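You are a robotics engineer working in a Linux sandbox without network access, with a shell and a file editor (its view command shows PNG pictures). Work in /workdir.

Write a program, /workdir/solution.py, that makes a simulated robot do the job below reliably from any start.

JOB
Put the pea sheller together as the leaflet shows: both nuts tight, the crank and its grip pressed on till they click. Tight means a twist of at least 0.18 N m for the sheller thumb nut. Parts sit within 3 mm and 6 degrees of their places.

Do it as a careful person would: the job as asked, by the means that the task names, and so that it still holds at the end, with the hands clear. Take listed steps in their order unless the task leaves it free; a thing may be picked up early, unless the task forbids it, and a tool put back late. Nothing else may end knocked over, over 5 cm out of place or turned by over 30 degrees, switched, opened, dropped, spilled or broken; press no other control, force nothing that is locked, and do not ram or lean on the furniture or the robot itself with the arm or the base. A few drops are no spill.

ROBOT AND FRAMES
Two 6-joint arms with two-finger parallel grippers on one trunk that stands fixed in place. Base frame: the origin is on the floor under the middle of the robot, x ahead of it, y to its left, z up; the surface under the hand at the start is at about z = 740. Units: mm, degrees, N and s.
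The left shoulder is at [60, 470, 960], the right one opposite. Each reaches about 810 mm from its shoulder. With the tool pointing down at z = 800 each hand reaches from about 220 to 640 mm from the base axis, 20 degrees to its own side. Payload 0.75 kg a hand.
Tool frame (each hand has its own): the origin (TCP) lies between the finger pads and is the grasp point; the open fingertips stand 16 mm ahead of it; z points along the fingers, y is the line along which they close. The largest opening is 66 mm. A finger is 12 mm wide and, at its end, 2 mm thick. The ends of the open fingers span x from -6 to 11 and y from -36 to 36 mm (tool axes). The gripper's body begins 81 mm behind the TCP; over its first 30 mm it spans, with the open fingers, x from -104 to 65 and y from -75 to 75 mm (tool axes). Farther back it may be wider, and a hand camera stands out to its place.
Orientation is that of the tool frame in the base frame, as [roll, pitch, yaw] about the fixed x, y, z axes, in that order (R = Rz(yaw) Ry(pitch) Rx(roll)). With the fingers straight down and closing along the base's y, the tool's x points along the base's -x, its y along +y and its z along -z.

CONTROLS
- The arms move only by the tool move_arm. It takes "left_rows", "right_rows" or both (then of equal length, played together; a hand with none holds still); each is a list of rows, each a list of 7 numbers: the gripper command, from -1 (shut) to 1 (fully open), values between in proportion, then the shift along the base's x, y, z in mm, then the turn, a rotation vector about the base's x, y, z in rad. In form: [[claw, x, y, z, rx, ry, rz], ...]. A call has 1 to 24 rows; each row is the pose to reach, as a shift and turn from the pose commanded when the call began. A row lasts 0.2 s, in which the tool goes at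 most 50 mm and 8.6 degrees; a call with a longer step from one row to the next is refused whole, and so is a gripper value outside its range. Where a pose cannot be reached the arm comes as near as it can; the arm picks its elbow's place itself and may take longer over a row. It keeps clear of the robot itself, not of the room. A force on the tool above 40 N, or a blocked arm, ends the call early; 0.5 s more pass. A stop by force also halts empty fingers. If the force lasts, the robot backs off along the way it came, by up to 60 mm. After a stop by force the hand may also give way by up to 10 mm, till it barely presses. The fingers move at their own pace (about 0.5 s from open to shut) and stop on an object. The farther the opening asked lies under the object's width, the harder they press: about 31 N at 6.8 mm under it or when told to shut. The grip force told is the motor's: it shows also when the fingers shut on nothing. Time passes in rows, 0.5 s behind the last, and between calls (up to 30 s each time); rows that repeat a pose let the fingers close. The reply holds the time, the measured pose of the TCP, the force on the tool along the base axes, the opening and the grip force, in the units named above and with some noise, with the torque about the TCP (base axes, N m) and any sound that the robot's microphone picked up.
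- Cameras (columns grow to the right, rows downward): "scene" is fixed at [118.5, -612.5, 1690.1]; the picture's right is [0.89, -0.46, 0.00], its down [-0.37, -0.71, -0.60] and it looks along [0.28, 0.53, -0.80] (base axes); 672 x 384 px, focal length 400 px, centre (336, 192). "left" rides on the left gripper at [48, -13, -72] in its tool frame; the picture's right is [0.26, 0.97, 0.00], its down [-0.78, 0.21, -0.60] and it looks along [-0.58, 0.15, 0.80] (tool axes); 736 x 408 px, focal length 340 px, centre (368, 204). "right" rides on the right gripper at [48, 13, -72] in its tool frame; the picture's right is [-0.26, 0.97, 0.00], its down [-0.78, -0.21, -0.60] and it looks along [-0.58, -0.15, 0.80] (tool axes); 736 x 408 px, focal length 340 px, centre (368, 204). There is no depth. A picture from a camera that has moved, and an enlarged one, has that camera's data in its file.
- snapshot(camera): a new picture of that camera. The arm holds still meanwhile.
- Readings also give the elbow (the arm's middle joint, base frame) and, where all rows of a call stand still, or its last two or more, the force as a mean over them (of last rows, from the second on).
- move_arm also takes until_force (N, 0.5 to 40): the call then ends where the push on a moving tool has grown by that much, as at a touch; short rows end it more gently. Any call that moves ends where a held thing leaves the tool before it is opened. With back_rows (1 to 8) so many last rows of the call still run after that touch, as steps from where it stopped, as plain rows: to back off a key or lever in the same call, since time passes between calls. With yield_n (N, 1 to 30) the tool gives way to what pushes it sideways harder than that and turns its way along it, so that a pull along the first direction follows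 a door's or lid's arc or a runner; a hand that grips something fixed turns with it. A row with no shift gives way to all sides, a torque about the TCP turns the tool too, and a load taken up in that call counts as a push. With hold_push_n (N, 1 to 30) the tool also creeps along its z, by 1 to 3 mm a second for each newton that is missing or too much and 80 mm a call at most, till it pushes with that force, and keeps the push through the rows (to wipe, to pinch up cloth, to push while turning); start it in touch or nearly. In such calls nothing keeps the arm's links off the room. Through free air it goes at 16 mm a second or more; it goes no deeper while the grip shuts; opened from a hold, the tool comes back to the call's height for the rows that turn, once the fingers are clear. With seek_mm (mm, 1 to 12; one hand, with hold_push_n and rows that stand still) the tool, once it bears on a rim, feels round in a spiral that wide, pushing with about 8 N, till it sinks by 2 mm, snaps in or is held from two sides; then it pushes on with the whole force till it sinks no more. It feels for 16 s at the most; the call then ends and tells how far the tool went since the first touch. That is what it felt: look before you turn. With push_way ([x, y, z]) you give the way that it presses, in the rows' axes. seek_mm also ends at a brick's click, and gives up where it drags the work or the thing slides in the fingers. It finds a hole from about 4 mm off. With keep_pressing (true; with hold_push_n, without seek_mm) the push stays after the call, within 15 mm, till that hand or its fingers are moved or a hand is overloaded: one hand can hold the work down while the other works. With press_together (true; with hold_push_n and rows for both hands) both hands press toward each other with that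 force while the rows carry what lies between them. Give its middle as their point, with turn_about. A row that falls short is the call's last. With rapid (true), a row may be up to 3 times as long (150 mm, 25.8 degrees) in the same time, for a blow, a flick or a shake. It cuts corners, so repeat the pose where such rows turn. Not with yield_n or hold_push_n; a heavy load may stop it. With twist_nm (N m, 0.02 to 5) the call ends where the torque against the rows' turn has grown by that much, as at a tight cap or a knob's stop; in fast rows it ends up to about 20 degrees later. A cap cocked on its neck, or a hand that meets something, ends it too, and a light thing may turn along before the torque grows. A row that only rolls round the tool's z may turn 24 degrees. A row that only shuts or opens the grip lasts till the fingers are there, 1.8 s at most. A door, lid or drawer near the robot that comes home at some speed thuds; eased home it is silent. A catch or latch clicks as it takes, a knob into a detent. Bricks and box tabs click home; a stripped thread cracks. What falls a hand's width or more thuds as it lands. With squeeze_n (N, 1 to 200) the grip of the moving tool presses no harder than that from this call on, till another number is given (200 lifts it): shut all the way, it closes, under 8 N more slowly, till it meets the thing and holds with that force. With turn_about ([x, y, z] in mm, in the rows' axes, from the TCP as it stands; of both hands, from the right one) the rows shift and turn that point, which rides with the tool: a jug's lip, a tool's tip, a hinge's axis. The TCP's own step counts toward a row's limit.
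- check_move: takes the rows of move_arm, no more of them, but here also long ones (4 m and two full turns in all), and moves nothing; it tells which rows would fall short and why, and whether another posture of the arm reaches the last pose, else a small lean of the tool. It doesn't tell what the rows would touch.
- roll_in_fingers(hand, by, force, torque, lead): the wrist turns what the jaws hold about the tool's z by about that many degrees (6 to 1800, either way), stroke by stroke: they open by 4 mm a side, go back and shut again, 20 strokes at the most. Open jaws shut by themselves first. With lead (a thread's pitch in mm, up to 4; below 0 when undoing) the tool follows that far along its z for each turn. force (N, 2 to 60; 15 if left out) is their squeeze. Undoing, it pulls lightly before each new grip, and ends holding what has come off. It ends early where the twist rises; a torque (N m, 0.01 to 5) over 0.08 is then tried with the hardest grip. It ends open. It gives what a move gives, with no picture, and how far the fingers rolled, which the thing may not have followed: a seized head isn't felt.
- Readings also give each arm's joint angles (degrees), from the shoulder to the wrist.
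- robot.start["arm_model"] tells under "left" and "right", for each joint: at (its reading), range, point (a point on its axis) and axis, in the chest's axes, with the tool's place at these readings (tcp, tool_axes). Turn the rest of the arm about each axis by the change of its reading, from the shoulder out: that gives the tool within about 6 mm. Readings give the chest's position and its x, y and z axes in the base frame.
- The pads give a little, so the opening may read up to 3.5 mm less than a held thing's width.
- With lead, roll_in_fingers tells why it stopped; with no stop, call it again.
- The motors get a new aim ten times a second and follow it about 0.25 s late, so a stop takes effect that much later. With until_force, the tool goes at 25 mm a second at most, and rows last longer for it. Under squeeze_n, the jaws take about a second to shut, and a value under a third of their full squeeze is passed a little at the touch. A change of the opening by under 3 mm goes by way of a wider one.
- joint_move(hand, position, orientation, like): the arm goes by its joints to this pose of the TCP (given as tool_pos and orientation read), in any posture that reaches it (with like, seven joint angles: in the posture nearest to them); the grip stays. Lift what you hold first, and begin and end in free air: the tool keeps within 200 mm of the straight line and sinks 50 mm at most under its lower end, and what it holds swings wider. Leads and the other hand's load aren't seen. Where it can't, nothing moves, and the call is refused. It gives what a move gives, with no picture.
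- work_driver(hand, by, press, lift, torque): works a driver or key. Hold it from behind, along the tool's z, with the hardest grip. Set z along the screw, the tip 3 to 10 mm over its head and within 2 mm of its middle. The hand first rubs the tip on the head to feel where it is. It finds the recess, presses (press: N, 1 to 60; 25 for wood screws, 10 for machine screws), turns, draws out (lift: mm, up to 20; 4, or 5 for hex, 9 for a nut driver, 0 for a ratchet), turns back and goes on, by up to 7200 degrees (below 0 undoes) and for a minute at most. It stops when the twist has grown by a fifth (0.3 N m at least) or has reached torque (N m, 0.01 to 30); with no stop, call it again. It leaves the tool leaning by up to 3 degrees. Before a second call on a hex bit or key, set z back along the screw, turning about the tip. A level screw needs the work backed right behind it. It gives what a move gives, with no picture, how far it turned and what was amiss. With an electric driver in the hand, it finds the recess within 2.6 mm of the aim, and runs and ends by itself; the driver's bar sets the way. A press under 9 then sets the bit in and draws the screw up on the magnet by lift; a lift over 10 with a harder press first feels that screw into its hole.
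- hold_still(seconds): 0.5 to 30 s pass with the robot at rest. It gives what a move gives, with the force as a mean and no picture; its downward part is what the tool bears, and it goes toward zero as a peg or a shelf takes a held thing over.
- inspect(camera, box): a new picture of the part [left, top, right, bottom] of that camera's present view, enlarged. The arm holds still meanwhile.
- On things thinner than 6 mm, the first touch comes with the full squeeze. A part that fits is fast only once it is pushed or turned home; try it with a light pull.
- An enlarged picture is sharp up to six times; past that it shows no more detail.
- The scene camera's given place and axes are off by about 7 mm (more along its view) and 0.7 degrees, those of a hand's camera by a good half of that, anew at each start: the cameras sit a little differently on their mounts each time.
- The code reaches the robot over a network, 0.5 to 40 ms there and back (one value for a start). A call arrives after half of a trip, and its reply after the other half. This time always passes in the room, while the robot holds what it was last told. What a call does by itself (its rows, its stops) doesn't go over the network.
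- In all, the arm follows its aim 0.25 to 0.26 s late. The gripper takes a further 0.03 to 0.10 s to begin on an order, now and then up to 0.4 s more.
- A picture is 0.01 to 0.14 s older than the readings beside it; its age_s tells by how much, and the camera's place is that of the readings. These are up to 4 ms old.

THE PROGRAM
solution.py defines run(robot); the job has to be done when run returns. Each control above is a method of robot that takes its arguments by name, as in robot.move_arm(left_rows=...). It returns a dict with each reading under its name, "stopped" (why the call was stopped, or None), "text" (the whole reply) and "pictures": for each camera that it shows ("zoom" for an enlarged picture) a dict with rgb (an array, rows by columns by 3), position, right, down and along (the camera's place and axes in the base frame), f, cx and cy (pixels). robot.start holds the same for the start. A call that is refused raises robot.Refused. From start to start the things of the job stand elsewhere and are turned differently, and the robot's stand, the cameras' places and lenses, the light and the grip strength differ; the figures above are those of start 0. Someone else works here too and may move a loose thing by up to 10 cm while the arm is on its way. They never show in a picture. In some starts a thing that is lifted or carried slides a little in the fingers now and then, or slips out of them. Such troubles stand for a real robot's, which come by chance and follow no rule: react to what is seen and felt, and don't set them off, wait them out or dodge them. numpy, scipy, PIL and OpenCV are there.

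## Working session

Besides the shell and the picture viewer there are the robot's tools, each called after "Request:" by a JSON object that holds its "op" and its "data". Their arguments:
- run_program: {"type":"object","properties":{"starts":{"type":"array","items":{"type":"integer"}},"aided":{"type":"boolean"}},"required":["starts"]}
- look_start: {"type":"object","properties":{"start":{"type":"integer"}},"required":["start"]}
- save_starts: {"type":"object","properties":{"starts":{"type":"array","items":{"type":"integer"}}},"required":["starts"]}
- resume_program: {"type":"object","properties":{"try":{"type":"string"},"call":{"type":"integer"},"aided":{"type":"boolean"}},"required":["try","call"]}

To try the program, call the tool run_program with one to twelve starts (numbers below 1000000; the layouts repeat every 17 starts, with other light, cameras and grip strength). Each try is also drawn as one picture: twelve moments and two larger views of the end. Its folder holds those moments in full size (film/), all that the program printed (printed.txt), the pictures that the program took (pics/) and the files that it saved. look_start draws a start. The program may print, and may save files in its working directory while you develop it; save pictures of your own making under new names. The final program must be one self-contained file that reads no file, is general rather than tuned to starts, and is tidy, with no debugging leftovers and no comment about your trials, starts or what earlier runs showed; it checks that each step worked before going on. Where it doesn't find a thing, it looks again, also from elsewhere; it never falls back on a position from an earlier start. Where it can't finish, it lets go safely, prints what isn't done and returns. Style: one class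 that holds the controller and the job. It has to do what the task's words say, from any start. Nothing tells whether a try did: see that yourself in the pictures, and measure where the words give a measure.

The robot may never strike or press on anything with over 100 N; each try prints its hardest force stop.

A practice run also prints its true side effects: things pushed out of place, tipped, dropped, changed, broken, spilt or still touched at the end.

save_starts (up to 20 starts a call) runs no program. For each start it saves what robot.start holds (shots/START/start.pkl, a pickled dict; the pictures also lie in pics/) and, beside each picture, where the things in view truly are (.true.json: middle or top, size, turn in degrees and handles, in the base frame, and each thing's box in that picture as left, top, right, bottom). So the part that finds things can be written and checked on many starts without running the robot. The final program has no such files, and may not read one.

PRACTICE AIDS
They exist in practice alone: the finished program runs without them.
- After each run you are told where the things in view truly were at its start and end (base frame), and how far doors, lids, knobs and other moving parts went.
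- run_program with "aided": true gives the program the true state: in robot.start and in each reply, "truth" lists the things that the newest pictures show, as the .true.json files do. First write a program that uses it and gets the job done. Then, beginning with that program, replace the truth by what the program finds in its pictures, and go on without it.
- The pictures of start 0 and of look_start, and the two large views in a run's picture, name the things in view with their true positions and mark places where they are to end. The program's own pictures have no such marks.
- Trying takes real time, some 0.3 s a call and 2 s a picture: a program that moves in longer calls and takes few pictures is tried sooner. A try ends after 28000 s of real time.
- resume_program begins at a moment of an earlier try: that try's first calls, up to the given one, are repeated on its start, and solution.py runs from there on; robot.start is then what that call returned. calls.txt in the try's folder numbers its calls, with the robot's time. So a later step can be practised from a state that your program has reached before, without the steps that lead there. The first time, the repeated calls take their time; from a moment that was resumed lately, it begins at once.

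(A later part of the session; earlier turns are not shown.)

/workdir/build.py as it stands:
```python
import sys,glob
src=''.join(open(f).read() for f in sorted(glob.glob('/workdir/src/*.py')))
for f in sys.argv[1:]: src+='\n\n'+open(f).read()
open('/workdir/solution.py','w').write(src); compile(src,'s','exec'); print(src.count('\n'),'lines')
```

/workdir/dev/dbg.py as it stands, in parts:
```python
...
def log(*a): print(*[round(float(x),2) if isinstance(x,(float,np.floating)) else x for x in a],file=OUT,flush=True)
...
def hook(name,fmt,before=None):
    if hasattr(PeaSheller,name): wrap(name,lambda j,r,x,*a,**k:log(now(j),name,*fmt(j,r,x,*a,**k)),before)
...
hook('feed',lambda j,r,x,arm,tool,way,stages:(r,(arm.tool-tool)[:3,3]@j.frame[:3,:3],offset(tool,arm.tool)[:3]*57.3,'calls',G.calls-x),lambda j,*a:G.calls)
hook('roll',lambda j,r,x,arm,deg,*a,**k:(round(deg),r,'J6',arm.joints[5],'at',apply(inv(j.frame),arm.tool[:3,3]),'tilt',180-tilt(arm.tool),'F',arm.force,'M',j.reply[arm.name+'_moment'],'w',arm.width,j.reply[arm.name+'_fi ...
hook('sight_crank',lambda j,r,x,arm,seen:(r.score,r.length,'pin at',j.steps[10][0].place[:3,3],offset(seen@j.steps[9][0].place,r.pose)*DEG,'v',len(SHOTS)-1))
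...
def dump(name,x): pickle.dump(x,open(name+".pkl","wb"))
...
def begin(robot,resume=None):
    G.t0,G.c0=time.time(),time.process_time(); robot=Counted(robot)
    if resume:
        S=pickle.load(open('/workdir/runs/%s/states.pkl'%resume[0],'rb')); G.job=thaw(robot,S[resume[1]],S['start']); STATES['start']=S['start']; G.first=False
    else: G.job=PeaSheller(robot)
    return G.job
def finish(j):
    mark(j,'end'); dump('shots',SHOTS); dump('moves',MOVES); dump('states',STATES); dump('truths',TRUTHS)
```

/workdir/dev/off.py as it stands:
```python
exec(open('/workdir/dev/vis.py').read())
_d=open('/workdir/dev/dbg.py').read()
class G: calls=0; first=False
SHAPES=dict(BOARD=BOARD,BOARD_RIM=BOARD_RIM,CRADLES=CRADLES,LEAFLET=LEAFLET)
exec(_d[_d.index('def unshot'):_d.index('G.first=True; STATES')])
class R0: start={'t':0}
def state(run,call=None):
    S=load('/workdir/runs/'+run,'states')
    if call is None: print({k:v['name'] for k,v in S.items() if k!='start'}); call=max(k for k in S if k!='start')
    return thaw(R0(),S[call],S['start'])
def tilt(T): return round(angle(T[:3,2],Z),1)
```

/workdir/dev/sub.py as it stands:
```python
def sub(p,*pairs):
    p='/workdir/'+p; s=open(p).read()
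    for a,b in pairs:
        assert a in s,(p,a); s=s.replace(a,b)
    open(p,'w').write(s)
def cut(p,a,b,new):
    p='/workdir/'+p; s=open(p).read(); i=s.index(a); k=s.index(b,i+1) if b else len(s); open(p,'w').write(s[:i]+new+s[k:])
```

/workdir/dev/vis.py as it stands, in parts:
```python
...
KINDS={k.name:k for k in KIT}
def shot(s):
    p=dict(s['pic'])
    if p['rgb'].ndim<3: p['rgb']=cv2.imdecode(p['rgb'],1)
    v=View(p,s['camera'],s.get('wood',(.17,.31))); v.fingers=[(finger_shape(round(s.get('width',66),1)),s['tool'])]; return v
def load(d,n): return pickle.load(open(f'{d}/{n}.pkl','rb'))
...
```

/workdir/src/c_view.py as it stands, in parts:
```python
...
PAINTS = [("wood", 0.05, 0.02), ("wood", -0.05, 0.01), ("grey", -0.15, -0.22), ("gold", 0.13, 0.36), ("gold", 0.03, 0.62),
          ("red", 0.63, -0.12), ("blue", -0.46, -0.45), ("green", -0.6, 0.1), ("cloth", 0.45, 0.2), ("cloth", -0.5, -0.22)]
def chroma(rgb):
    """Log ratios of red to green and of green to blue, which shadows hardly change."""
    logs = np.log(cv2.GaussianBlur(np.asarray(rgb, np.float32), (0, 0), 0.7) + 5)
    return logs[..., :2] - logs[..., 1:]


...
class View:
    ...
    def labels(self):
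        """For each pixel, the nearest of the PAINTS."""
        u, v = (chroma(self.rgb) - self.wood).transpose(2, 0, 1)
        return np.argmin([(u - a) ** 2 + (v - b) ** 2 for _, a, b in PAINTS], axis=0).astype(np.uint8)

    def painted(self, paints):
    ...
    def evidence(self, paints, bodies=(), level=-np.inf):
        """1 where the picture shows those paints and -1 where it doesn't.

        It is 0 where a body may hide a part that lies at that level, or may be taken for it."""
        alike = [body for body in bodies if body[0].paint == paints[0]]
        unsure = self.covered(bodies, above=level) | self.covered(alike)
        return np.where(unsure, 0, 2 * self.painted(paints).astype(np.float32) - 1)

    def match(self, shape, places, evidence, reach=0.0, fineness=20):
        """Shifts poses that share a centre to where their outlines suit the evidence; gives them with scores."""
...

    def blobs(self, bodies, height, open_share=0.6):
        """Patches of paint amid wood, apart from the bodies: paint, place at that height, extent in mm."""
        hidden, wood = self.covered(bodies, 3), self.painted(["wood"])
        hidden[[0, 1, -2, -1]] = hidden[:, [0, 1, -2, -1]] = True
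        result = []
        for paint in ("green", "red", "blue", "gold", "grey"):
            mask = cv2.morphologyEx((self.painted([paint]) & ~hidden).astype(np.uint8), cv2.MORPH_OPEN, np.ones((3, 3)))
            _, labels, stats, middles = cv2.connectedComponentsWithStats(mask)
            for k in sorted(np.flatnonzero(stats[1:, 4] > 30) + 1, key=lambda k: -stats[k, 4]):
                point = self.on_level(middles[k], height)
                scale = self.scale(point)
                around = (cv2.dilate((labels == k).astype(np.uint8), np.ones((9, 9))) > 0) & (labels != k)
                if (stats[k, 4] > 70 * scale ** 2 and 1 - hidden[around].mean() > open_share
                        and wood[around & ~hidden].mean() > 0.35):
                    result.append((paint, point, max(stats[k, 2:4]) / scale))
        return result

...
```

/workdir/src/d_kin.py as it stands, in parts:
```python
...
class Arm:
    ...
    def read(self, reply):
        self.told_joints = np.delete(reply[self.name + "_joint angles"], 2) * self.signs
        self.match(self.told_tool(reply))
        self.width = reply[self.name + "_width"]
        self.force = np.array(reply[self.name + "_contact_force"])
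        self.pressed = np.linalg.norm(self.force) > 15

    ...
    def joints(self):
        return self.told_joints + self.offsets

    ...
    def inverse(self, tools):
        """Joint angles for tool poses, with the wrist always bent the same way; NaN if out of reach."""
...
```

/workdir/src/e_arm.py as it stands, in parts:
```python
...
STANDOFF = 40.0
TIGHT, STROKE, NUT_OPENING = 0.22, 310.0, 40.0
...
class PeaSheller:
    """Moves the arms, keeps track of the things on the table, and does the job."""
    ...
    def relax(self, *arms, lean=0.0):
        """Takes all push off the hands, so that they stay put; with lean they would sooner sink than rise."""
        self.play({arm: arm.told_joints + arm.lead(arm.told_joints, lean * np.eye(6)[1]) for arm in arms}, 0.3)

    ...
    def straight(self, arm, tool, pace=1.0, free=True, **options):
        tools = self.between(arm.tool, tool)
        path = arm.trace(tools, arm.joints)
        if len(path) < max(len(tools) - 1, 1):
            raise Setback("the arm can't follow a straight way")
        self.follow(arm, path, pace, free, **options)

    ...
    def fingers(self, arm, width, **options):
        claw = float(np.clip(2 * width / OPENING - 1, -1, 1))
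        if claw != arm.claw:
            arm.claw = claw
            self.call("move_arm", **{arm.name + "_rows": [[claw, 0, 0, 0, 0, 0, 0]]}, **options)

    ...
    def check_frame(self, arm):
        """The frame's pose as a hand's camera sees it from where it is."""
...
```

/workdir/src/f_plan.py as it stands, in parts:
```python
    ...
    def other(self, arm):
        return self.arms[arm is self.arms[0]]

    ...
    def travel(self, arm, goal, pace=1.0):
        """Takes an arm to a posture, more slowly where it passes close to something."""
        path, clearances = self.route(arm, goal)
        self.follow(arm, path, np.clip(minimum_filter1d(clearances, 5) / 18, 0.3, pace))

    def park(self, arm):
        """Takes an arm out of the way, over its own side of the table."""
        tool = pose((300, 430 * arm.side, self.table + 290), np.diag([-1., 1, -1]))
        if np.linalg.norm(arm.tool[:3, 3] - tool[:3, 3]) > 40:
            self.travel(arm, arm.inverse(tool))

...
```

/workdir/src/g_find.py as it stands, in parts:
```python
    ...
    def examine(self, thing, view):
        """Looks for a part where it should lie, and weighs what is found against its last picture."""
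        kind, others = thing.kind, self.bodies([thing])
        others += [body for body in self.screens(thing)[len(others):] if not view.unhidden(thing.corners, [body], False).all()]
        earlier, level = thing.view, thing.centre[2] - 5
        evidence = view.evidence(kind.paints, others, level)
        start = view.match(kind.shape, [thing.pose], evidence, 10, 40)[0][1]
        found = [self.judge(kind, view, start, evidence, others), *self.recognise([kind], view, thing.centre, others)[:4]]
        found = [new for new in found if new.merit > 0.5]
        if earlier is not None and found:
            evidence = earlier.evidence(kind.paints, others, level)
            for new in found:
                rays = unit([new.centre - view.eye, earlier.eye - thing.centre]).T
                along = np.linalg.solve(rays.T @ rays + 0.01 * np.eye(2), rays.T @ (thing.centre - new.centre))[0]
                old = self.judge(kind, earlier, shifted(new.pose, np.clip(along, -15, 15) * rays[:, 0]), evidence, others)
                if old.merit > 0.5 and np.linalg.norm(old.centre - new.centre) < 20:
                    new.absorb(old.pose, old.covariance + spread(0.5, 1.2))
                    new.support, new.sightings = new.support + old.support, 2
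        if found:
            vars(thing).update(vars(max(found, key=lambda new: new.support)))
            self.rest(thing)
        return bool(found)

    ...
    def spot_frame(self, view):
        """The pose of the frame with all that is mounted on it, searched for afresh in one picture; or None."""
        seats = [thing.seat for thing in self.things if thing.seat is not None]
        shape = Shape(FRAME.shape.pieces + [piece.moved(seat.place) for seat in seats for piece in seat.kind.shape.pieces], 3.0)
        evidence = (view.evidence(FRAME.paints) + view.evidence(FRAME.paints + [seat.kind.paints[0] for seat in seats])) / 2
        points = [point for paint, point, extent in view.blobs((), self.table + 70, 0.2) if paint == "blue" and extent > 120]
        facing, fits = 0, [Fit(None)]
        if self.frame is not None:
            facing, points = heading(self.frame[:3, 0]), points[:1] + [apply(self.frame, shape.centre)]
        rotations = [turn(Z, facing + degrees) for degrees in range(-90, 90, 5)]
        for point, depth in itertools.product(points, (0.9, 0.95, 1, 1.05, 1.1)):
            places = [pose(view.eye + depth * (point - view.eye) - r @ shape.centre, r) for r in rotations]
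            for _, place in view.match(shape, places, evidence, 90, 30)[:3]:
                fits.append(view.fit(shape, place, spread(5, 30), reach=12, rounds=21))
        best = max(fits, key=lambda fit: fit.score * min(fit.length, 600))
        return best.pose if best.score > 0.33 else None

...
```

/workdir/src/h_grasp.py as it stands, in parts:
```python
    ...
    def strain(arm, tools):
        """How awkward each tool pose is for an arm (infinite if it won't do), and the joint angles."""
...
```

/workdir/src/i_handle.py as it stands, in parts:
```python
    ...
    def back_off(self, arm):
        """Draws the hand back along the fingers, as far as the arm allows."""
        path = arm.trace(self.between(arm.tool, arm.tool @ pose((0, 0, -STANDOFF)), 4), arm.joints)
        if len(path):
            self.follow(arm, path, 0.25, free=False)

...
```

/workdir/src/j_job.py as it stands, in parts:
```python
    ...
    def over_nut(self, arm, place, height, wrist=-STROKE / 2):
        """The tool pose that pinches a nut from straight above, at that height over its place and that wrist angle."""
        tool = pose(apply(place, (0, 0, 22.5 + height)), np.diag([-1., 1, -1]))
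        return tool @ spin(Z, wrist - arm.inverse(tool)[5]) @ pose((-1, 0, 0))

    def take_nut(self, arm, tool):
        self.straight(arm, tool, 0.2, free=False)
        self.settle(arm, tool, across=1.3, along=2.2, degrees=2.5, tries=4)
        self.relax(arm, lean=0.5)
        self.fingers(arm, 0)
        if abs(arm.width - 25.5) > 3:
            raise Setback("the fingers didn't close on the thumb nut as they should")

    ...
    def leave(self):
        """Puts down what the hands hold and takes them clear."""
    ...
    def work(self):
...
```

```bash
cd /workdir && cat > dev/t27.py <<'E'
exec(open('/workdir/dev/off.py').read())
out={}
for n in (17,18,19,22,24,25,26,27,31):
    S=load('runs/027_start%d'%n,'shots')
    for k,s in enumerate(S):
        if s['by'][0] in('prepare',) and s['fits']:
            name,p0,p1,sc,l=max(s['fits'],key=lambda f:f[3]); v=shot(s); kind=KINDS[name]
            out[n,k]=(name,sc,v.match(kind.shape,[p1],v.evidence(kind.paints),0,40)[0][0])
pickle.dump(out,open(sys.argv[1],'wb'))
E
python3 dev/t27.py /tmp/o1.pkl; cat > /tmp/ed.py <<'E'
exec(open('/workdir/dev/sub.py').read())
sub('src/c_view.py',
('''        """For each pixel, the nearest of the PAINTS."""
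        u, v = (chroma(self.rgb) - self.wood).transpose(2, 0, 1)
        return np.argmin([(u - a) ** 2 + (v - b) ** 2 for _, a, b in PAINTS], axis=0).astype(np.uint8)
''','''        """For each pixel, the nearest of the PAINTS; wood looks paler where it is brightly lit."""
        u, v = (chroma(self.rgb) - self.wood).transpose(2, 0, 1)
        glare = np.clip((self.rgb[..., 0] - np.float32(190)) / 40, 0, 1.2)
        return np.argmin([(u - a + (name == "wood") * 0.04 * glare) ** 2 + (v - b + (name == "wood") * 0.1 * glare) ** 2
                          for name, a, b in PAINTS], axis=0).astype(np.uint8)
'''),
('''    def blobs(self, bodies, height, open_share=0.6):
        """Patches of paint amid wood, apart from the bodies: paint, place at that height, extent in mm."""''',
'''    def blobs(self, bodies, height, amid_wood=True):
        """Patches of paint apart from the bodies, the larger first: paint, place at that height, extent in mm."""'''),
('''                if (stats[k, 4] > 70 * scale ** 2 and 1 - hidden[around].mean() > open_share
                        and wood[around & ~hidden].mean() > 0.35):
''','''                if stats[k, 4] > 70 * scale ** 2 and (
                        not amid_wood or hidden[around].mean() < 0.4 and wood[around & ~hidden].mean() > 0.35):
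'''))
sub('src/g_find.py',
('''view.blobs((), self.table + 70, 0.2) if paint == "blue" and extent > 120]''','''view.blobs((), self.table + 70, False) if paint == "blue" and extent > 100][:2]'''),
('''[new for new in found if new.merit > 0.5]''','''[new for new in found if new.merit > 0.44]'''))
E
python3 /tmp/ed.py; python3 dev/t27.py /tmp/o2.pkl; python3 - <<'E'
import pickle,numpy as np,collections
a,b=(pickle.load(open('/tmp/o%d.pkl'%k,'rb')) for k in (1,2)); D=collections.defaultdict(list)
for k in a: D[a[k][0]].append((a[k][2],b[k][2]))
for n,v in D.items():
    v=np.array(v); d=v[:,1]-v[:,0]; print(n,len(v),np.percentile(v[:,0],[10,50]).round(2),np.percentile(v[:,1],[10,50]).round(2),d.min().round(2),d.max().round(2))
E
python3 dev/t25.py
```

```text
white pea catcher 14 [0.61 0.92] [0.63 0.92] -0.0 0.12
yellow hull catcher 23 [0.72 0.96] [0.75 0.97] -0.01 0.11
bearing fork 31 [0.63 0.84] [0.63 0.85] 0.0 0.06
green roller 9 [0.68 0.79] [0.68 0.79] -0.01 0.0
cream roller 9 [0.73 0.76] [0.73 0.75] -0.06 0.0
pressure block 24 [0.78 0.9 ] [0.8 0.9] -0.0 0.45
spring 26 [0.44 0.69] [0.44 0.69] -0.0 0.01
pod guide 38 [0.25 0.64] [0.32 0.64] -0.0 0.12
bridge 9 [0.87 0.89] [0.87 0.89] 0.0 0.0
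thumb nut 19 [0.78 0.91] [0.78 0.91] -0.0 0.04
crank 37 [0.77 0.81] [0.77 0.81] -0.01 0.0
crank grip 15 [0.49 0.87] [0.56 0.88] 0.0 0.37
027_start18 pod guide obscured 0.27586206896551724 True 0.5357586714248488 [221.07  22.22  23.06] 0.0 0.13081887000000003
027_start20 cream roller obscured 0.0 True 0.634206012953129 [  3.61   0.96 107.49] 82.2 0.3234693070000001
left 30 None [-0.   -0.14 -0.99] 4.557044898
027_start23 cream roller obscured 0.03571428571428571 True 0.6867283632328265 [ -2.85   0.83 106.9 ] 97.1 0.44104666299999984
left 30 None [ 0.   -0.14 -0.99] 4.503777607
17 (array([380.17,  38.59, 738.47]), 85.5) [363.83  44.67 740.  ] 86.7 2.4
18 (array([480.69, 132.35, 744.71]), -77.0) [458.35 137.36 740.52] -75.2 2.3
19 (array([545.94, -11.32, 740.5 ]), -82.7) [556.16   6.15 740.1 ] -83.1 2.0
20 (array([521.52,  61.24, 743.89]), -86.7) [533.48  76.51 740.16] -90.1 2.1
21 (array([494.04,  36.65, 746.87]), -98.6) [488.18  59.78 740.14] -97.1 1.9
22 (array([525.12,  -0.82, 746.68]), -76.5) [511.02   1.51 740.21] -78.0 2.8
23 (array([516.88, -29.1 , 738.43]), -90.0) [535.25 -29.45 740.03] -90.7 1.8
24 (array([573.41,   3.86, 745.89]), 90.8) [561.05  -7.02 740.28] 91.1 2.6
25 (array([437.48, -30.18, 740.97]), -92.3) [446.19 -29.62 740.09] -89.6 1.6
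26 (array([511.62,  25.71, 734.6 ]), -84.4) [537.24  28.11 740.59] -87.5 1.4
27 (array([442.18,  93.54, 739.51]), -71.4) [439.95  88.27 740.64] 108.5 1.7
31 (array([510.31, 175.93, 739.78]), -27.0) [509.93 164.3  740.37] 149.4 1.7
```

```bash
cd /workdir && cat > dev/probe.py <<'E'
def probe(j,seat):
    place=j.frame@seat.place
    arm=min(j.arms,key=lambda arm:j.strain(arm,j.over_nut(arm,place,STANDOFF,0)[None])[0][0])
    j.park(j.other(arm)); j.fingers(arm,NUT_OPENING); j.travel(arm,arm.inverse(j.over_nut(arm,place,40,0)))
    place=j.check_frame(arm)@seat.place; j.straight(arm,j.over_nut(arm,place,15,0),0.3)
    rows=[]
    for k in range(3):
        _roll(j,arm,-3); rows.append((arm.joints[5],j.reply[arm.name+'_moment'][2]))
    j.take_nut(arm,j.over_nut(arm,place,0,arm.joints[5]))
    for k in range(14):
        _roll(j,arm,-2.5); rows.append((arm.joints[5],j.reply[arm.name+'_moment'][2]))
    log('PROBE',' '.join('%.1f:%.2f'%r for r in rows))
    j.relax(arm); j.fingers(arm,NUT_OPENING); j.back_off(arm)
def run(robot):
    j=begin(robot)
    try:
        j.work()
        if j.steps[8][1].done:
            for seat in j.steps[8]: probe(j,seat)
            j.leave()
    except Exception: log(traceback.format_exc()); print('CRASH')
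    finish(j)
E
python3 - <<'E'
exec(open('/workdir/dev/sub.py').read())
sub('dev/dbg.py',("hook('roll',","_roll=PeaSheller.roll\nhook('roll',"))
E
python3 build.py dev/dbg.py dev/probe.py
```

```text
2447 lines
```

Request:
{"op": "run_program", "data": {"starts": [28,30,32,33,34,35,37,38,39,40,41,46], "aided": true}}

```text
start 28: the program ran to its end; ended at 1771 s after 1489 calls; force stops 2, the hardest at 40 N; side effects: none; picture: runs/028_start28/film.png
truly, at the start (base frame, mm): sheller frame middle [535.0, 25.0, 822.0], turned -90.0 degrees; bronze bearing fork middle [431.0, 202.0, 773.0], turned 63.0 degrees; black pressure block middle [326.0, 214.0, 757.0], turned 111.0 degrees; roller spring middle [361.0, 108.0, 749.0], turned -167.0 degrees; tin pod guide middle [620.0, -212.0, 763.0], turned 109.0 degrees; bronze bearing fork middle [373.0, 363.0, 773.0], turned 53.0 degrees; black pressure block middle [446.0, 480.0, 752.0], turned -52.0 degrees; roller spring middle [509.0, -88.0, 749.0], turned -58.0 degrees; tin pod guide middle [347.0, -350.0, 763.0], turned 91.0 degrees; white pea catcher middle [382.0, -205.0, 764.0], turned -90.0 degrees; yellow hull catcher middle [363.0, -61.0, 755.0], turned -124.0 degrees; green drive roller middle [615.0, 328.0, 766.0], turned 163.0 degrees; cream top roller middle [550.0, 340.0, 766.0], turned 177.0 degrees; blue bridge plate middle [562.0, -371.0, 761.0], turned 0.0 degrees; sheller thumb nut middle [522.0, 234.0, 757.0], turned 3.0 degrees; sheller thumb nut middle [559.0, 142.0, 748.0], turned 61.0 degrees
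truly, at the end (base frame, mm): sheller frame middle [374.0, 95.0, 822.0], turned -90.0 degrees; bronze bearing fork middle [369.0, 85.0, 777.0], turned -88.0 degrees; black pressure block middle [324.0, 214.0, 757.0], turned 110.0 degrees; tin pod guide middle [620.0, -212.0, 763.0], turned 109.0 degrees; black pressure block middle [446.0, 480.0, 752.0], turned -52.0 degrees; roller spring middle [509.0, -88.0, 749.0], turned -58.0 degrees; tin pod guide middle [347.0, -350.0, 763.0], turned 91.0 degrees; white pea catcher middle [310.0, 95.0, 767.0], turned 90.0 degrees; yellow hull catcher middle [438.0, 94.0, 767.0], turned 90.0 degrees; green drive roller middle [375.0, 90.0, 817.0], turned 167.0 degrees; cream top roller middle [374.0, 107.0, 845.0], turned -72.0 degrees; blue bridge plate middle [562.0, -370.0, 761.0], turned 0.0 degrees; sheller thumb nut middle [520.0, 234.0, 757.0], turned 3.0 degrees; sheller thumb nut middle [589.0, 158.0, 748.0], turned 63.0 degrees; sheller crank middle [546.0, -462.0, 754.0], turned 110.0 degrees; black crank grip middle [310.0, -143.0, 760.0], turned -14.0 degrees
setback: as it is held, the white pea catcher can't be set down there
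setback: as it is held, the white pea catcher can't be set down there
setback: the frame isn't where it was
setback: the arm was stopped: stopped in row 1 (left hand): the force on the tool passed its limit at 40 N (the readings are from after the stop); the commanded pose is now the measured one
setback: as it is held, the green roller can't be set down there
setback: as it is held, the green roller can't be set down there
setback: as it is held, the green roller can't be set down there
setback: as it is held, the green roller can't be set down there
setback: as it is held, the green roller can't be set down there
setback: the green roller doesn't sit in its seat
setback: the cream roller doesn't sit in its seat
stopped: the cream roller couldn't be fitted
not done: cream roller, pressure block, pressure block, spring, spring, pod guide, pod guide, bridge, thumb nut, thumb nut, crank, crank grip

start 30: the program ran to its end; ended at 1374 s after 1097 calls; force stops 0; side effects: none; picture: runs/028_start30/film.png
truly, at the start (base frame, mm): sheller frame middle [552.0, 16.0, 822.0], turned -96.0 degrees; bronze bearing fork middle [402.0, 485.0, 750.0], turned -36.0 degrees; black pressure block middle [325.0, 358.0, 756.0], turned 157.0 degrees; roller spring middle [333.0, 49.0, 749.0], turned 153.0 degrees; tin pod guide middle [545.0, -230.0, 763.0], turned -90.0 degrees; bronze bearing fork middle [594.0, 159.0, 764.0], turned 94.0 degrees; black pressure block middle [431.0, 138.0, 752.0], turned -19.0 degrees; roller spring middle [585.0, 208.0, 758.0], turned -122.0 degrees; tin pod guide middle [615.0, -230.0, 763.0], turned -90.0 degrees; white pea catcher middle [329.0, -172.0, 762.0], turned -99.0 degrees; yellow hull catcher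 middle [435.0, -142.0, 764.0], turned 51.0 degrees; green drive roller middle [615.0, 328.0, 766.0], turned 174.0 degrees; cream top roller middle [550.0, 340.0, 766.0], turned -174.0 degrees; blue bridge plate middle [562.0, -371.0, 761.0], turned 0.0 degrees; sheller thumb nut middle [430.0, 233.0, 757.0], turned -43.0 degrees; sheller thumb nut middle [457.0, 330.0, 757.0], turned 133.0 degrees
truly, at the end (base frame, mm): sheller frame middle [383.0, 9.0, 822.0], turned -90.0 degrees; bronze bearing fork middle [383.0, -52.0, 824.0], turned -90.0 degrees; black pressure block middle [383.0, -53.0, 861.0], turned -90.0 degrees; tin pod guide middle [341.0, 10.0, 824.0], turned 90.0 degrees; bronze bearing fork middle [382.0, 72.0, 824.0], turned 90.0 degrees; black pressure block middle [382.0, 72.0, 861.0], turned -90.0 degrees; roller spring middle [382.0, -52.0, 872.0], turned -123.0 degrees; tin pod guide middle [425.0, 10.0, 824.0], turned -90.0 degrees; white pea catcher middle [319.0, 9.0, 767.0], turned -90.0 degrees; yellow hull catcher middle [447.0, 10.0, 767.0], turned -90.0 degrees; green drive roller middle [383.0, -2.0, 813.0], turned -179.0 degrees; cream top roller middle [383.0, 10.0, 843.0], turned -179.0 degrees; blue bridge plate middle [384.0, 10.0, 893.0], turned -90.0 degrees; sheller thumb nut middle [403.0, 71.0, 897.0], turned 20.0 degrees; sheller thumb nut middle [403.0, -53.0, 897.0], turned 121.0 degrees; sheller crank middle [385.0, -86.0, 788.0], turned 1.0 degrees
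setback: as it is held, the yellow hull catcher can't be set down there
setback: the yellow hull catcher has moved
setback: the yellow hull catcher isn't where it was
The pea sheller is put together.

start 32: the program ran to its end; ended at 1254 s after 1027 calls; force stops 1, the hardest at 42 N; side effects: none; picture: runs/028_start32/film.png
truly, at the start (base frame, mm): sheller frame middle [368.0, 166.0, 822.0], turned -87.0 degrees; bronze bearing fork middle [265.0, 502.0, 764.0], turned 178.0 degrees; black pressure block middle [406.0, 412.0, 761.0], turned -5.0 degrees; roller spring middle [382.0, 519.0, 758.0], turned -119.0 degrees; tin pod guide middle [567.0, 119.0, 754.0], turned 126.0 degrees; bronze bearing fork middle [578.0, 600.0, 764.0], turned -149.0 degrees; black pressure block middle [291.0, 639.0, 752.0], turned -7.0 degrees; roller spring middle [631.0, 450.0, 749.0], turned 3.0 degrees; tin pod guide middle [565.0, -130.0, 763.0], turned -90.0 degrees; white pea catcher middle [319.0, 4.0, 755.0], turned -9.0 degrees; yellow hull catcher middle [418.0, -105.0, 764.0], turned -90.0 degrees; green drive roller middle [565.0, 428.0, 766.0], turned 172.0 degrees; cream top roller middle [500.0, 440.0, 766.0], turned 128.0 degrees; blue bridge plate middle [466.0, -369.0, 757.0], turned -118.0 degrees; sheller thumb nut middle [268.0, 443.0, 748.0], turned -40.0 degrees; sheller thumb nut middle [478.0, 312.0, 757.0], turned 60.0 degrees
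truly, at the end (base frame, mm): sheller frame middle [368.0, 168.0, 822.0], turned -86.0 degrees; tin pod guide middle [327.0, 164.0, 824.0], turned 94.0 degrees; bronze bearing fork middle [373.0, 106.0, 824.0], turned 94.0 degrees; tin pod guide middle [411.0, 170.0, 824.0], turned 94.0 degrees; white pea catcher middle [305.0, 163.0, 767.0], turned -86.0 degrees; yellow hull catcher middle [434.0, 171.0, 767.0], turned 94.0 degrees; green drive roller middle [370.0, 157.0, 813.0], turned 4.0 degrees; cream top roller middle [368.0, 169.0, 843.0], turned -176.0 degrees; blue bridge plate middle [369.0, 169.0, 893.0], turned -86.0 degrees; sheller thumb nut middle [393.0, 107.0, 897.0], turned 113.0 degrees; sheller thumb nut middle [384.0, 231.0, 897.0], turned -57.0 degrees; sheller crank middle [376.0, 73.0, 788.0], turned 4.0 degrees; black crank grip middle [378.0, 59.0, 761.0], turned 4.0 degrees; sheller roller board middle [448.0, 420.0, 759.0], turned -90.0 degrees; sheller guide board middle [450.0, -180.0, 759.0], turned -90.0 degrees
setback: the fingers met something on the way to the thumb nut
setback: the fingers met something on the way to the thumb nut
setback: the arm was stopped: stopped in row 5 (left hand): the force on the tool passed its limit at 42 N (the readings are from after the stop); the commanded pose is now the measured one
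The pea sheller is put together.

start 33: the program ran to its end; ended at 1338 s after 1040 calls; force stops 0; side effects: none; picture: runs/028_start33/film.png
truly, at the start (base frame, mm): sheller frame middle [501.0, -26.0, 822.0], turned -93.0 degrees; bronze bearing fork middle [304.0, 264.0, 773.0], turned -1.0 degrees; black pressure block middle [303.0, 441.0, 752.0], turned 138.0 degrees; roller spring middle [382.0, 350.0, 758.0], turned -180.0 degrees; tin pod guide middle [569.0, -472.0, 763.0], turned -75.0 degrees; bronze bearing fork middle [482.0, 157.0, 773.0], turned 92.0 degrees; black pressure block middle [414.0, 313.0, 761.0], turned 88.0 degrees; roller spring middle [424.0, 101.0, 749.0], turned -174.0 degrees; tin pod guide middle [565.0, -280.0, 763.0], turned -90.0 degrees; white pea catcher middle [307.0, -40.0, 755.0], turned -112.0 degrees; yellow hull catcher middle [457.0, -415.0, 764.0], turned -31.0 degrees; green drive roller middle [565.0, 278.0, 766.0], turned 163.0 degrees; blue bridge plate middle [528.0, -155.0, 752.0], turned -2.0 degrees; sheller thumb nut middle [656.0, 273.0, 748.0], turned -147.0 degrees; sheller thumb nut middle [351.0, 98.0, 748.0], turned -139.0 degrees; sheller crank middle [350.0, -411.0, 763.0], turned 179.0 degrees
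truly, at the end (base frame, mm): sheller frame middle [347.0, 33.0, 822.0], turned -92.0 degrees; bronze bearing fork middle [346.0, -29.0, 824.0], turned 89.0 degrees; black pressure block middle [346.0, -29.0, 861.0], turned -91.0 degrees; tin pod guide middle [389.0, 32.0, 824.0], turned -92.0 degrees; bronze bearing fork middle [349.0, 96.0, 824.0], turned -92.0 degrees; black pressure block middle [349.0, 96.0, 861.0], turned 88.0 degrees; tin pod guide middle [306.0, 34.0, 824.0], turned 88.0 degrees; white pea catcher middle [283.0, 36.0, 767.0], turned 88.0 degrees; yellow hull catcher middle [412.0, 32.0, 767.0], turned -91.0 degrees; green drive roller middle [347.0, 22.0, 813.0], turned -1.0 degrees; cream top roller middle [348.0, 33.0, 843.0], turned -1.0 degrees; blue bridge plate middle [348.0, 33.0, 893.0], turned -92.0 degrees; sheller thumb nut middle [366.0, -30.0, 897.0], turned 32.0 degrees; sheller thumb nut middle [369.0, 94.0, 897.0], turned -11.0 degrees; sheller crank middle [347.0, -62.0, 788.0], turned -1.0 degrees; black crank grip middle [348.0, -76.0, 761.0], turned 179.0 degrees
setback: the fingers met something on the way to the bridge
The pea sheller is put together.

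start 34: the program crashed; ended at 667 s after 521 calls; force stops 1, the hardest at 40 N; side effects: none; picture: runs/028_start34/film.png
truly, at the start (base frame, mm): sheller frame middle [366.0, 42.0, 822.0], turned 86.0 degrees; bronze bearing fork middle [443.0, 428.0, 773.0], turned -78.0 degrees; black pressure block middle [278.0, 320.0, 757.0], turned 76.0 degrees; roller spring middle [336.0, 244.0, 758.0], turned 102.0 degrees; tin pod guide middle [513.0, -118.0, 754.0], turned 3.0 degrees; bronze bearing fork middle [374.0, 163.0, 764.0], turned -1.0 degrees; black pressure block middle [519.0, 229.0, 761.0], turned -68.0 degrees; roller spring middle [349.0, 510.0, 749.0], turned -177.0 degrees; tin pod guide middle [565.0, -230.0, 763.0], turned -90.0 degrees; white pea catcher middle [319.0, -194.0, 764.0], turned 77.0 degrees; yellow hull catcher middle [557.0, 61.0, 755.0], turned 71.0 degrees; green drive roller middle [565.0, 328.0, 766.0], turned -176.0 degrees; cream top roller middle [500.0, 340.0, 766.0], turned -167.0 degrees; blue bridge plate middle [475.0, -442.0, 759.0], turned 62.0 degrees; sheller thumb nut middle [494.0, 170.0, 753.0], turned -76.0 degrees; sheller thumb nut middle [469.0, 234.0, 757.0], turned -173.0 degrees
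truly, at the end (base frame, mm): sheller frame middle [459.0, 75.0, 822.0], turned 5.0 degrees; bronze bearing fork middle [521.0, 80.0, 825.0], turned 5.0 degrees; black pressure block middle [277.0, 320.0, 757.0], turned 76.0 degrees; roller spring middle [335.0, 244.0, 758.0], turned 102.0 degrees; tin pod guide middle [513.0, -118.0, 754.0], turned 3.0 degrees; bronze bearing fork middle [473.0, 1.0, 771.0], turned 94.0 degrees; tin pod guide middle [565.0, -230.0, 763.0], turned -90.0 degrees; white pea catcher middle [464.0, 12.0, 767.0], turned 4.0 degrees; yellow hull catcher middle [455.0, 140.0, 767.0], turned 5.0 degrees; green drive roller middle [478.0, 77.0, 851.0], turned -91.0 degrees; cream top roller middle [499.0, 340.0, 766.0], turned -180.0 degrees; blue bridge plate middle [475.0, -442.0, 759.0], turned 62.0 degrees; sheller crank middle [378.0, -378.0, 763.0], turned 92.0 degrees; black crank grip middle [265.0, -389.0, 760.0], turned 5.0 degrees; sheller guide board middle [450.0, -280.0, 759.0], turned -90.0 degrees; sheller roller board middle [449.0, 320.0, 759.0], turned -90.0 degrees
setback: the green roller isn't seen in the fingers as it should be
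setback: as it is held, the green roller can't be set down there
setback: the arm was stopped: stopped in row 4 (left hand): the force on the tool passed its limit at 40 N (the readings are from after the stop); the commanded pose is now the measured one
CRASH
Traceback (most recent call last):
  File "solution.py", line 2447, in run
    finish(j)
    ~~~~~~^^^
  File "solution.py", line 2423, in finish
    mark(j,'end'); dump('shots',SHOTS); dump('moves',MOVES); dump('states',STATES); dump('truths',TRUTHS)
    ~~~~^^^^^^^^^
  File "solution.py", line 2413, in mark
    st=freeze(j)
  File "solution.py", line 2392, in freeze
    arms=[{k:(j.things.index(v) if k=='load' and v is not None else v) for k,v in vars(a).items()} for a in j.arms]
              ~~~~~~~~~~~~~~^^^
ValueError: <<run_path>.Thing object at 0x7fa2b6c6b430> is not in list

start 35: the program ran to its end; ended at 1181 s after 953 calls; force stops 0; side effects: none; picture: runs/028_start35/film.png
truly, at the start (base frame, mm): sheller frame middle [465.0, 137.0, 822.0], turned -75.0 degrees; bronze bearing fork middle [317.0, 511.0, 773.0], turned 15.0 degrees; black pressure block middle [495.0, 296.0, 761.0], turned 162.0 degrees; tin pod guide middle [495.0, -130.0, 763.0], turned -90.0 degrees; bronze bearing fork middle [275.0, 527.0, 764.0], turned 174.0 degrees; black pressure block middle [382.0, 330.0, 761.0], turned -171.0 degrees; roller spring middle [372.0, 399.0, 758.0], turned 140.0 degrees; tin pod guide middle [565.0, -130.0, 763.0], turned -90.0 degrees; white pea catcher middle [307.0, -169.0, 764.0], turned 80.0 degrees; yellow hull catcher middle [304.0, -62.0, 764.0], turned 172.0 degrees; green drive roller middle [565.0, 428.0, 766.0], turned -160.0 degrees;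 cream top roller middle [500.0, 440.0, 766.0], turned 129.0 degrees; blue bridge plate middle [480.0, -308.0, 761.0], turned 153.0 degrees; sheller thumb nut middle [447.0, 487.0, 757.0], turned -25.0 degrees; sheller thumb nut middle [689.0, 390.0, 748.0], turned -142.0 degrees; sheller crank middle [323.0, -350.0, 754.0], turned 173.0 degrees
truly, at the end (base frame, mm): sheller frame middle [356.0, 108.0, 822.0], turned -86.0 degrees; tin pod guide middle [314.0, 105.0, 824.0], turned -85.0 degrees; bronze bearing fork middle [361.0, 47.0, 824.0], turned 95.0 degrees; tin pod guide middle [398.0, 111.0, 824.0], turned 95.0 degrees; white pea catcher middle [291.0, 102.0, 767.0], turned 94.0 degrees; yellow hull catcher middle [421.0, 112.0, 767.0], turned 94.0 degrees; green drive roller middle [356.0, 98.0, 813.0], turned 5.0 degrees; cream top roller middle [356.0, 109.0, 843.0], turned -175.0 degrees; blue bridge plate middle [358.0, 108.0, 893.0], turned -85.0 degrees; sheller thumb nut middle [371.0, 172.0, 897.0], turned 58.0 degrees; sheller thumb nut middle [381.0, 48.0, 897.0], turned 168.0 degrees; sheller crank middle [365.0, 14.0, 788.0], turned 5.0 degrees; black crank grip middle [368.0, 0.0, 761.0], turned -175.0 degrees; sheller roller board middle [447.0, 420.0, 759.0], turned -90.0 degrees; sheller guide board middle [450.0, -180.0, 759.0], turned -90.0 degrees
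The pea sheller is put together.

start 37: the program ran to its end; ended at 1481 s after 1168 calls; force stops 0; side effects: none; picture: runs/028_start37/film.png
truly, at the start (base frame, mm): sheller frame middle [535.0, 75.0, 822.0], turned -90.0 degrees; bronze bearing fork middle [565.0, 185.0, 755.0], turned 4.0 degrees; black pressure block middle [426.0, 338.0, 761.0], turned -77.0 degrees; roller spring middle [326.0, 208.0, 749.0], turned -88.0 degrees; tin pod guide middle [362.0, -71.0, 761.0], turned 85.0 degrees; bronze bearing fork middle [677.0, 385.0, 764.0], turned 162.0 degrees; black pressure block middle [316.0, 289.0, 752.0], turned -154.0 degrees; roller spring middle [469.0, 197.0, 749.0], turned -142.0 degrees; tin pod guide middle [597.0, -334.0, 763.0], turned -90.0 degrees; white pea catcher middle [346.0, -385.0, 762.0], turned 124.0 degrees; yellow hull catcher middle [468.0, -155.0, 764.0], turned -90.0 degrees; green drive roller middle [615.0, 378.0, 766.0], turned 180.0 degrees; cream top roller middle [550.0, 390.0, 766.0], turned -180.0 degrees; blue bridge plate middle [457.0, -363.0, 761.0], turned 77.0 degrees; sheller thumb nut middle [350.0, 160.0, 748.0], turned -27.0 degrees; sheller thumb nut middle [348.0, 104.0, 748.0], turned 61.0 degrees
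truly, at the end (base frame, mm): sheller frame middle [379.0, 114.0, 822.0], turned -91.0 degrees; bronze bearing fork middle [381.0, 176.0, 824.0], turned 89.0 degrees; tin pod guide middle [338.0, 114.0, 824.0], turned 89.0 degrees; black pressure block middle [381.0, 176.0, 861.0], turned -91.0 degrees; tin pod guide middle [422.0, 112.0, 824.0], turned 89.0 degrees; white pea catcher middle [316.0, 116.0, 767.0], turned -91.0 degrees; yellow hull catcher middle [444.0, 111.0, 767.0], turned 89.0 degrees; blue bridge plate middle [381.0, 115.0, 893.0], turned -91.0 degrees; sheller thumb nut middle [401.0, 175.0, 897.0], turned 180.0 degrees; sheller thumb nut middle [398.0, 51.0, 897.0], turned 107.0 degrees; sheller crank middle [380.0, 19.0, 788.0], turned -1.0 degrees; black crank grip middle [382.0, 5.0, 761.0], turned 179.0 degrees; sheller roller board middle [497.0, 370.0, 759.0], turned -90.0 degrees; sheller guide board middle [500.0, -230.0, 759.0], turned -90.0 degrees
The pea sheller is put together.

start 38: the program ran to its end; ended at 1447 s after 1170 calls; force stops 0; side effects: none; picture: runs/028_start38/film.png
truly, at the start (base frame, mm): sheller frame middle [496.0, 60.0, 822.0], turned -97.0 degrees; bronze bearing fork middle [363.0, 479.0, 764.0], turned 116.0 degrees; black pressure block middle [535.0, 464.0, 758.0], turned -25.0 degrees; roller spring middle [270.0, 139.0, 749.0], turned 92.0 degrees; tin pod guide middle [454.0, -180.0, 763.0], turned 136.0 degrees; bronze bearing fork middle [269.0, 209.0, 768.0], turned 77.0 degrees; black pressure block middle [337.0, 393.0, 761.0], turned 31.0 degrees; roller spring middle [306.0, 443.0, 758.0], turned -125.0 degrees; tin pod guide middle [565.0, -230.0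, 763.0], turned -90.0 degrees; white pea catcher middle [319.0, 67.0, 755.0], turned -155.0 degrees; yellow hull catcher middle [318.0, -360.0, 764.0], turned 101.0 degrees; green drive roller middle [565.0, 328.0, 766.0], turned 175.0 degrees; cream top roller middle [500.0, 340.0, 766.0], turned -175.0 degrees; blue bridge plate middle [491.0, -463.0, 758.0], turned -59.0 degrees; sheller thumb nut middle [363.0, 230.0, 757.0], turned -144.0 degrees; sheller thumb nut middle [316.0, -89.0, 748.0], turned 167.0 degrees
truly, at the end (base frame, mm): sheller frame middle [353.0, 93.0, 822.0], turned -92.0 degrees; bronze bearing fork middle [351.0, 31.0, 824.0], turned 88.0 degrees; black pressure block middle [351.0, 31.0, 861.0], turned -92.0 degrees; tin pod guide middle [311.0, 95.0, 824.0], turned 88.0 degrees; bronze bearing fork middle [355.0, 156.0, 824.0], turned 88.0 degrees; tin pod guide middle [394.0, 92.0, 824.0], turned -92.0 degrees; white pea catcher middle [290.0, 96.0, 767.0], turned 88.0 degrees; yellow hull catcher middle [418.0, 90.0, 767.0], turned 88.0 degrees; green drive roller middle [353.0, 83.0, 813.0], turned -2.0 degrees; cream top roller middle [354.0, 94.0, 843.0], turned 178.0 degrees; blue bridge plate middle [353.0, 93.0, 893.0], turned -92.0 degrees; sheller thumb nut middle [375.0, 155.0, 897.0], turned -125.0 degrees; sheller thumb nut middle [371.0, 31.0, 897.0], turned 105.0 degrees; sheller crank middle [351.0, -2.0, 788.0], turned -1.0 degrees; black crank grip middle [352.0, -16.0, 761.0], turned 178.0 degrees; sheller roller board middle [449.0, 320.0, 759.0], turned -90.0 degrees
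setback: as it is held, the white pea catcher can't be set down there
setback: the fingers met something on the way to the yellow hull catcher
setback: the arm was stopped: stopped in row 7 (right hand): the held thing left the tool; the commanded pose is now the measured one
The pea sheller is put together.

start 39: the program ran to its end; ended at 1367 s after 1070 calls; force stops 0; side effects: none; picture: runs/028_start39/film.png
truly, at the start (base frame, mm): sheller frame middle [514.0, 0.0, 822.0], turned -78.0 degrees; bronze bearing fork middle [311.0, 122.0, 764.0], turned 113.0 degrees; black pressure block middle [381.0, 287.0, 761.0], turned 11.0 degrees; roller spring middle [555.0, 205.0, 758.0], turned -173.0 degrees; tin pod guide middle [393.0, -190.0, 763.0], turned -60.0 degrees; bronze bearing fork middle [528.0, 155.0, 764.0], turned 1.0 degrees; black pressure block middle [371.0, 430.0, 761.0], turned -122.0 degrees; roller spring middle [393.0, 481.0, 749.0], turned -133.0 degrees; tin pod guide middle [565.0, -230.0, 763.0], turned -90.0 degrees; white pea catcher middle [405.0, -326.0, 764.0], turned 102.0 degrees; yellow hull catcher middle [319.0, 20.0, 755.0], turned -142.0 degrees; green drive roller middle [565.0, 328.0, 766.0], turned 179.0 degrees; cream top roller middle [500.0, 340.0, 766.0], turned 129.0 degrees; blue bridge plate middle [558.0, -423.0, 760.0], turned -92.0 degrees; sheller thumb nut middle [442.0, 298.0, 757.0], turned 67.0 degrees; sheller thumb nut middle [478.0, 132.0, 748.0], turned 57.0 degrees
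truly, at the end (base frame, mm): sheller frame middle [354.0, 94.0, 822.0], turned -90.0 degrees; bronze bearing fork middle [354.0, 156.0, 824.0], turned -90.0 degrees; tin pod guide middle [312.0, 94.0, 824.0], turned -90.0 degrees; bronze bearing fork middle [354.0, 32.0, 824.0], turned 90.0 degrees; black pressure block middle [354.0, 32.0, 861.0], turned -90.0 degrees; tin pod guide middle [396.0, 93.0, 824.0], turned 90.0 degrees; white pea catcher middle [290.0, 93.0, 767.0], turned -90.0 degrees; yellow hull catcher middle [419.0, 93.0, 767.0], turned 90.0 degrees; green drive roller middle [354.0, 83.0, 813.0], turned 0.0 degrees; cream top roller middle [355.0, 95.0, 843.0], turned 180.0 degrees; blue bridge plate middle [356.0, 95.0, 893.0], turned -91.0 degrees; sheller thumb nut middle [374.0, 32.0, 897.0], turned 48.0 degrees; sheller thumb nut middle [374.0, 156.0, 897.0], turned 145.0 degrees; sheller crank middle [357.0, -1.0, 788.0], turned 0.0 degrees; black crank grip middle [360.0, -16.0, 761.0], turned -180.0 degrees; sheller roller board middle [448.0, 320.0, 759.0], turned -90.0 degrees
setback: the pod guide has moved
setback: the thumb nut isn't where it was
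The pea sheller is put together.

start 40: the program ran to its end; ended at 1379 s after 1064 calls; force stops 0; side effects: none; picture: runs/028_start40/film.png
truly, at the start (base frame, mm): sheller frame middle [535.0, -25.0, 822.0], turned -90.0 degrees; bronze bearing fork middle [363.0, 260.0, 773.0], turned 15.0 degrees; black pressure block middle [375.0, 29.0, 752.0], turned 138.0 degrees; roller spring middle [394.0, -37.0, 749.0], turned -131.0 degrees; tin pod guide middle [340.0, -108.0, 754.0], turned 94.0 degrees; bronze bearing fork middle [305.0, 263.0, 764.0], turned -175.0 degrees; black pressure block middle [413.0, 418.0, 757.0], turned 43.0 degrees; roller spring middle [571.0, -139.0, 749.0], turned -115.0 degrees; tin pod guide middle [589.0, -232.0, 763.0], turned -46.0 degrees; white pea catcher middle [348.0, -312.0, 764.0], turned 51.0 degrees; yellow hull catcher middle [450.0, -184.0, 762.0], turned 88.0 degrees; green drive roller middle [615.0, 278.0, 766.0], turned 180.0 degrees; cream top roller middle [550.0, 290.0, 766.0], turned -170.0 degrees; blue bridge plate middle [542.0, -478.0, 760.0], turned 85.0 degrees; sheller thumb nut middle [511.0, 86.0, 748.0], turned -105.0 degrees; sheller thumb nut middle [348.0, 494.0, 748.0], turned 70.0 degrees
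truly, at the end (base frame, mm): sheller frame middle [380.0, 5.0, 822.0], turned -90.0 degrees; bronze bearing fork middle [380.0, 67.0, 824.0], turned 90.0 degrees; black pressure block middle [381.0, 67.0, 861.0], turned 90.0 degrees; tin pod guide middle [338.0, 5.0, 824.0], turned -90.0 degrees; bronze bearing fork middle [380.0, -57.0, 824.0], turned -90.0 degrees; black pressure block middle [380.0, -57.0, 861.0], turned -91.0 degrees; roller spring middle [380.0, -57.0, 872.0], turned -134.0 degrees; tin pod guide middle [422.0, 5.0, 824.0], turned -90.0 degrees; white pea catcher middle [316.0, 6.0, 767.0], turned 89.0 degrees; yellow hull catcher middle [445.0, 5.0, 767.0], turned 90.0 degrees; green drive roller middle [381.0, -6.0, 813.0], turned 180.0 degrees; cream top roller middle [380.0, 6.0, 843.0], turned 180.0 degrees; blue bridge plate middle [381.0, 4.0, 893.0], turned -91.0 degrees; sheller thumb nut middle [400.0, 67.0, 897.0], turned -85.0 degrees; sheller thumb nut middle [399.0, -57.0, 897.0], turned 121.0 degrees; sheller crank middle [381.0, -90.0, 788.0], turned 0.0 degrees
setback: the pod guide has moved
setback: the pod guide isn't where it was
The pea sheller is put together.

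start 41: the program ran to its end; ended at 1522 s after 1157 calls; force stops 0; side effects: none; picture: runs/028_start41/film.png
truly, at the start (base frame, mm): sheller frame middle [559.0, -6.0, 822.0], turned 91.0 degrees; bronze bearing fork middle [633.0, 474.0, 764.0], turned -72.0 degrees; black pressure block middle [625.0, 119.0, 755.0], turned 60.0 degrees; tin pod guide middle [563.0, -138.0, 754.0], turned -10.0 degrees; bronze bearing fork middle [384.0, 326.0, 773.0], turned -20.0 degrees; black pressure block middle [481.0, 111.0, 752.0], turned 120.0 degrees; roller spring middle [404.0, 7.0, 749.0], turned 132.0 degrees; tin pod guide middle [573.0, -306.0, 763.0], turned 85.0 degrees; white pea catcher middle [365.0, -206.0, 764.0], turned -118.0 degrees; yellow hull catcher middle [468.0, -255.0, 764.0], turned -90.0 degrees; green drive roller middle [615.0, 278.0, 766.0], turned -171.0 degrees; cream top roller middle [550.0, 290.0, 766.0], turned -161.0 degrees; blue bridge plate middle [541.0, -454.0, 761.0], turned 0.0 degrees; sheller thumb nut middle [384.0, 91.0, 748.0], turned -126.0 degrees; sheller crank middle [439.0, -362.0, 763.0], turned 119.0 degrees; black crank grip middle [330.0, -359.0, 760.0], turned 135.0 degrees
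truly, at the end (base frame, mm): sheller frame middle [381.0, -20.0, 822.0], turned 90.0 degrees; bronze bearing fork middle [382.0, 41.0, 824.0], turned -90.0 degrees; black pressure block middle [381.0, 41.0, 861.0], turned 90.0 degrees; tin pod guide middle [423.0, -21.0, 824.0], turned -90.0 degrees; tin pod guide middle [340.0, -20.0, 824.0], turned 90.0 degrees; white pea catcher middle [445.0, -20.0, 767.0], turned -90.0 degrees; yellow hull catcher middle [318.0, -20.0, 767.0], turned -90.0 degrees; green drive roller middle [382.0, -10.0, 813.0], turned 0.0 degrees; cream top roller middle [381.0, -21.0, 843.0], turned 180.0 degrees; blue bridge plate middle [380.0, -21.0, 893.0], turned 90.0 degrees; sheller thumb nut middle [361.0, 42.0, 897.0], turned 75.0 degrees; sheller crank middle [383.0, 75.0, 788.0], turned -4.0 degrees; black crank grip middle [383.0, 89.0, 761.0], turned 0.0 degrees; sheller guide board middle [500.0, -330.0, 759.0], turned -90.0 degrees; sheller roller board middle [499.0, 270.0, 759.0], turned -90.0 degrees
setback: the frame isn't where it was
setback: something lies where the crank was to go
setback: as it is held, the crank can't be set down there
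The pea sheller is put together.

start 46: the program ran to its end; ended at 2505 s after 1966 calls; force stops 2, the hardest at 41 N; side effects: none; picture: runs/028_start46/film.png
truly, at the start (base frame, mm): sheller frame middle [485.0, 25.0, 822.0], turned -90.0 degrees; bronze bearing fork middle [481.0, 239.0, 773.0], turned 118.0 degrees; black pressure block middle [289.0, 459.0, 758.0], turned -140.0 degrees; roller spring middle [351.0, 162.0, 747.0], turned 180.0 degrees; tin pod guide middle [360.0, -374.0, 763.0], turned -78.0 degrees; bronze bearing fork middle [322.0, 529.0, 764.0], turned 140.0 degrees; black pressure block middle [545.0, 528.0, 752.0], turned -104.0 degrees; roller spring middle [282.0, 82.0, 749.0], turned -76.0 degrees; tin pod guide middle [564.0, -164.0, 763.0], turned -71.0 degrees; white pea catcher middle [327.0, -91.0, 755.0], turned -71.0 degrees; yellow hull catcher middle [312.0, -223.0, 764.0], turned 161.0 degrees; green drive roller middle [552.0, 336.0, 766.0], turned 150.0 degrees; cream top roller middle [486.0, 345.0, 766.0], turned 126.0 degrees; blue bridge plate middle [537.0, -369.0, 761.0], turned 113.0 degrees; sheller thumb nut middle [287.0, 200.0, 757.0], turned -157.0 degrees; sheller thumb nut middle [419.0, 201.0, 757.0], turned -90.0 degrees
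truly, at the end (base frame, mm): sheller frame middle [390.0, -14.0, 822.0], turned -165.0 degrees; bronze bearing fork middle [343.0, 189.0, 773.0], turned 176.0 degrees; black pressure block middle [287.0, 466.0, 757.0], turned -146.0 degrees; tin pod guide middle [360.0, -374.0, 763.0], turned -78.0 degrees; bronze bearing fork middle [354.0, 0.0, 800.0], turned 149.0 degrees; black pressure block middle [545.0, 528.0, 752.0], turned -104.0 degrees; roller spring middle [288.0, 237.0, 758.0], turned -72.0 degrees; tin pod guide middle [564.0, -164.0, 763.0], turned -71.0 degrees; white pea catcher middle [374.0, 50.0, 767.0], turned -165.0 degrees; yellow hull catcher middle [407.0, -76.0, 767.0], turned -165.0 degrees; green drive roller middle [384.0, -19.0, 805.0], turned 105.0 degrees; cream top roller middle [384.0, -10.0, 834.0], turned -74.0 degrees; blue bridge plate middle [537.0, -369.0, 761.0], turned 113.0 degrees; sheller thumb nut middle [283.0, 202.0, 757.0], turned -157.0 degrees; sheller thumb nut middle [415.0, 203.0, 757.0], turned -90.0 degrees; sheller crank middle [441.0, -121.0, 754.0], turned -159.0 degrees
setback: as it is held, the bearing fork can't be set down there
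setback: as it is held, the green roller can't be set down there
setback: as it is held, the green roller can't be set down there
setback: as it is held, the green roller can't be set down there
setback: the arm was stopped: stopped in row 16 (left hand): the force on the tool passed its limit at 41 N (the readings are from after the stop); the commanded pose is now the measured one
setback: the arm was stopped: stopped in row 8 (left hand): the force on the tool passed its limit at 40 N (the readings are from after the stop); the commanded pose is now the measured one
setback: as it is held, the green roller can't be set down there
setback: the green roller doesn't sit in its seat
setback: the green roller doesn't sit in its seat
setback: the frame isn't where it was
setback: the arm was stopped: stopped in row 8 (left hand): the arm was blocked; the commanded pose is now the measured one
setback: the cream roller doesn't sit in its seat
stopped: the cream roller couldn't be fitted
not done: cream roller, pressure block, pressure block, spring, spring, pod guide, pod guide, bridge, thumb nut, thumb nut, crank, crank grip
```

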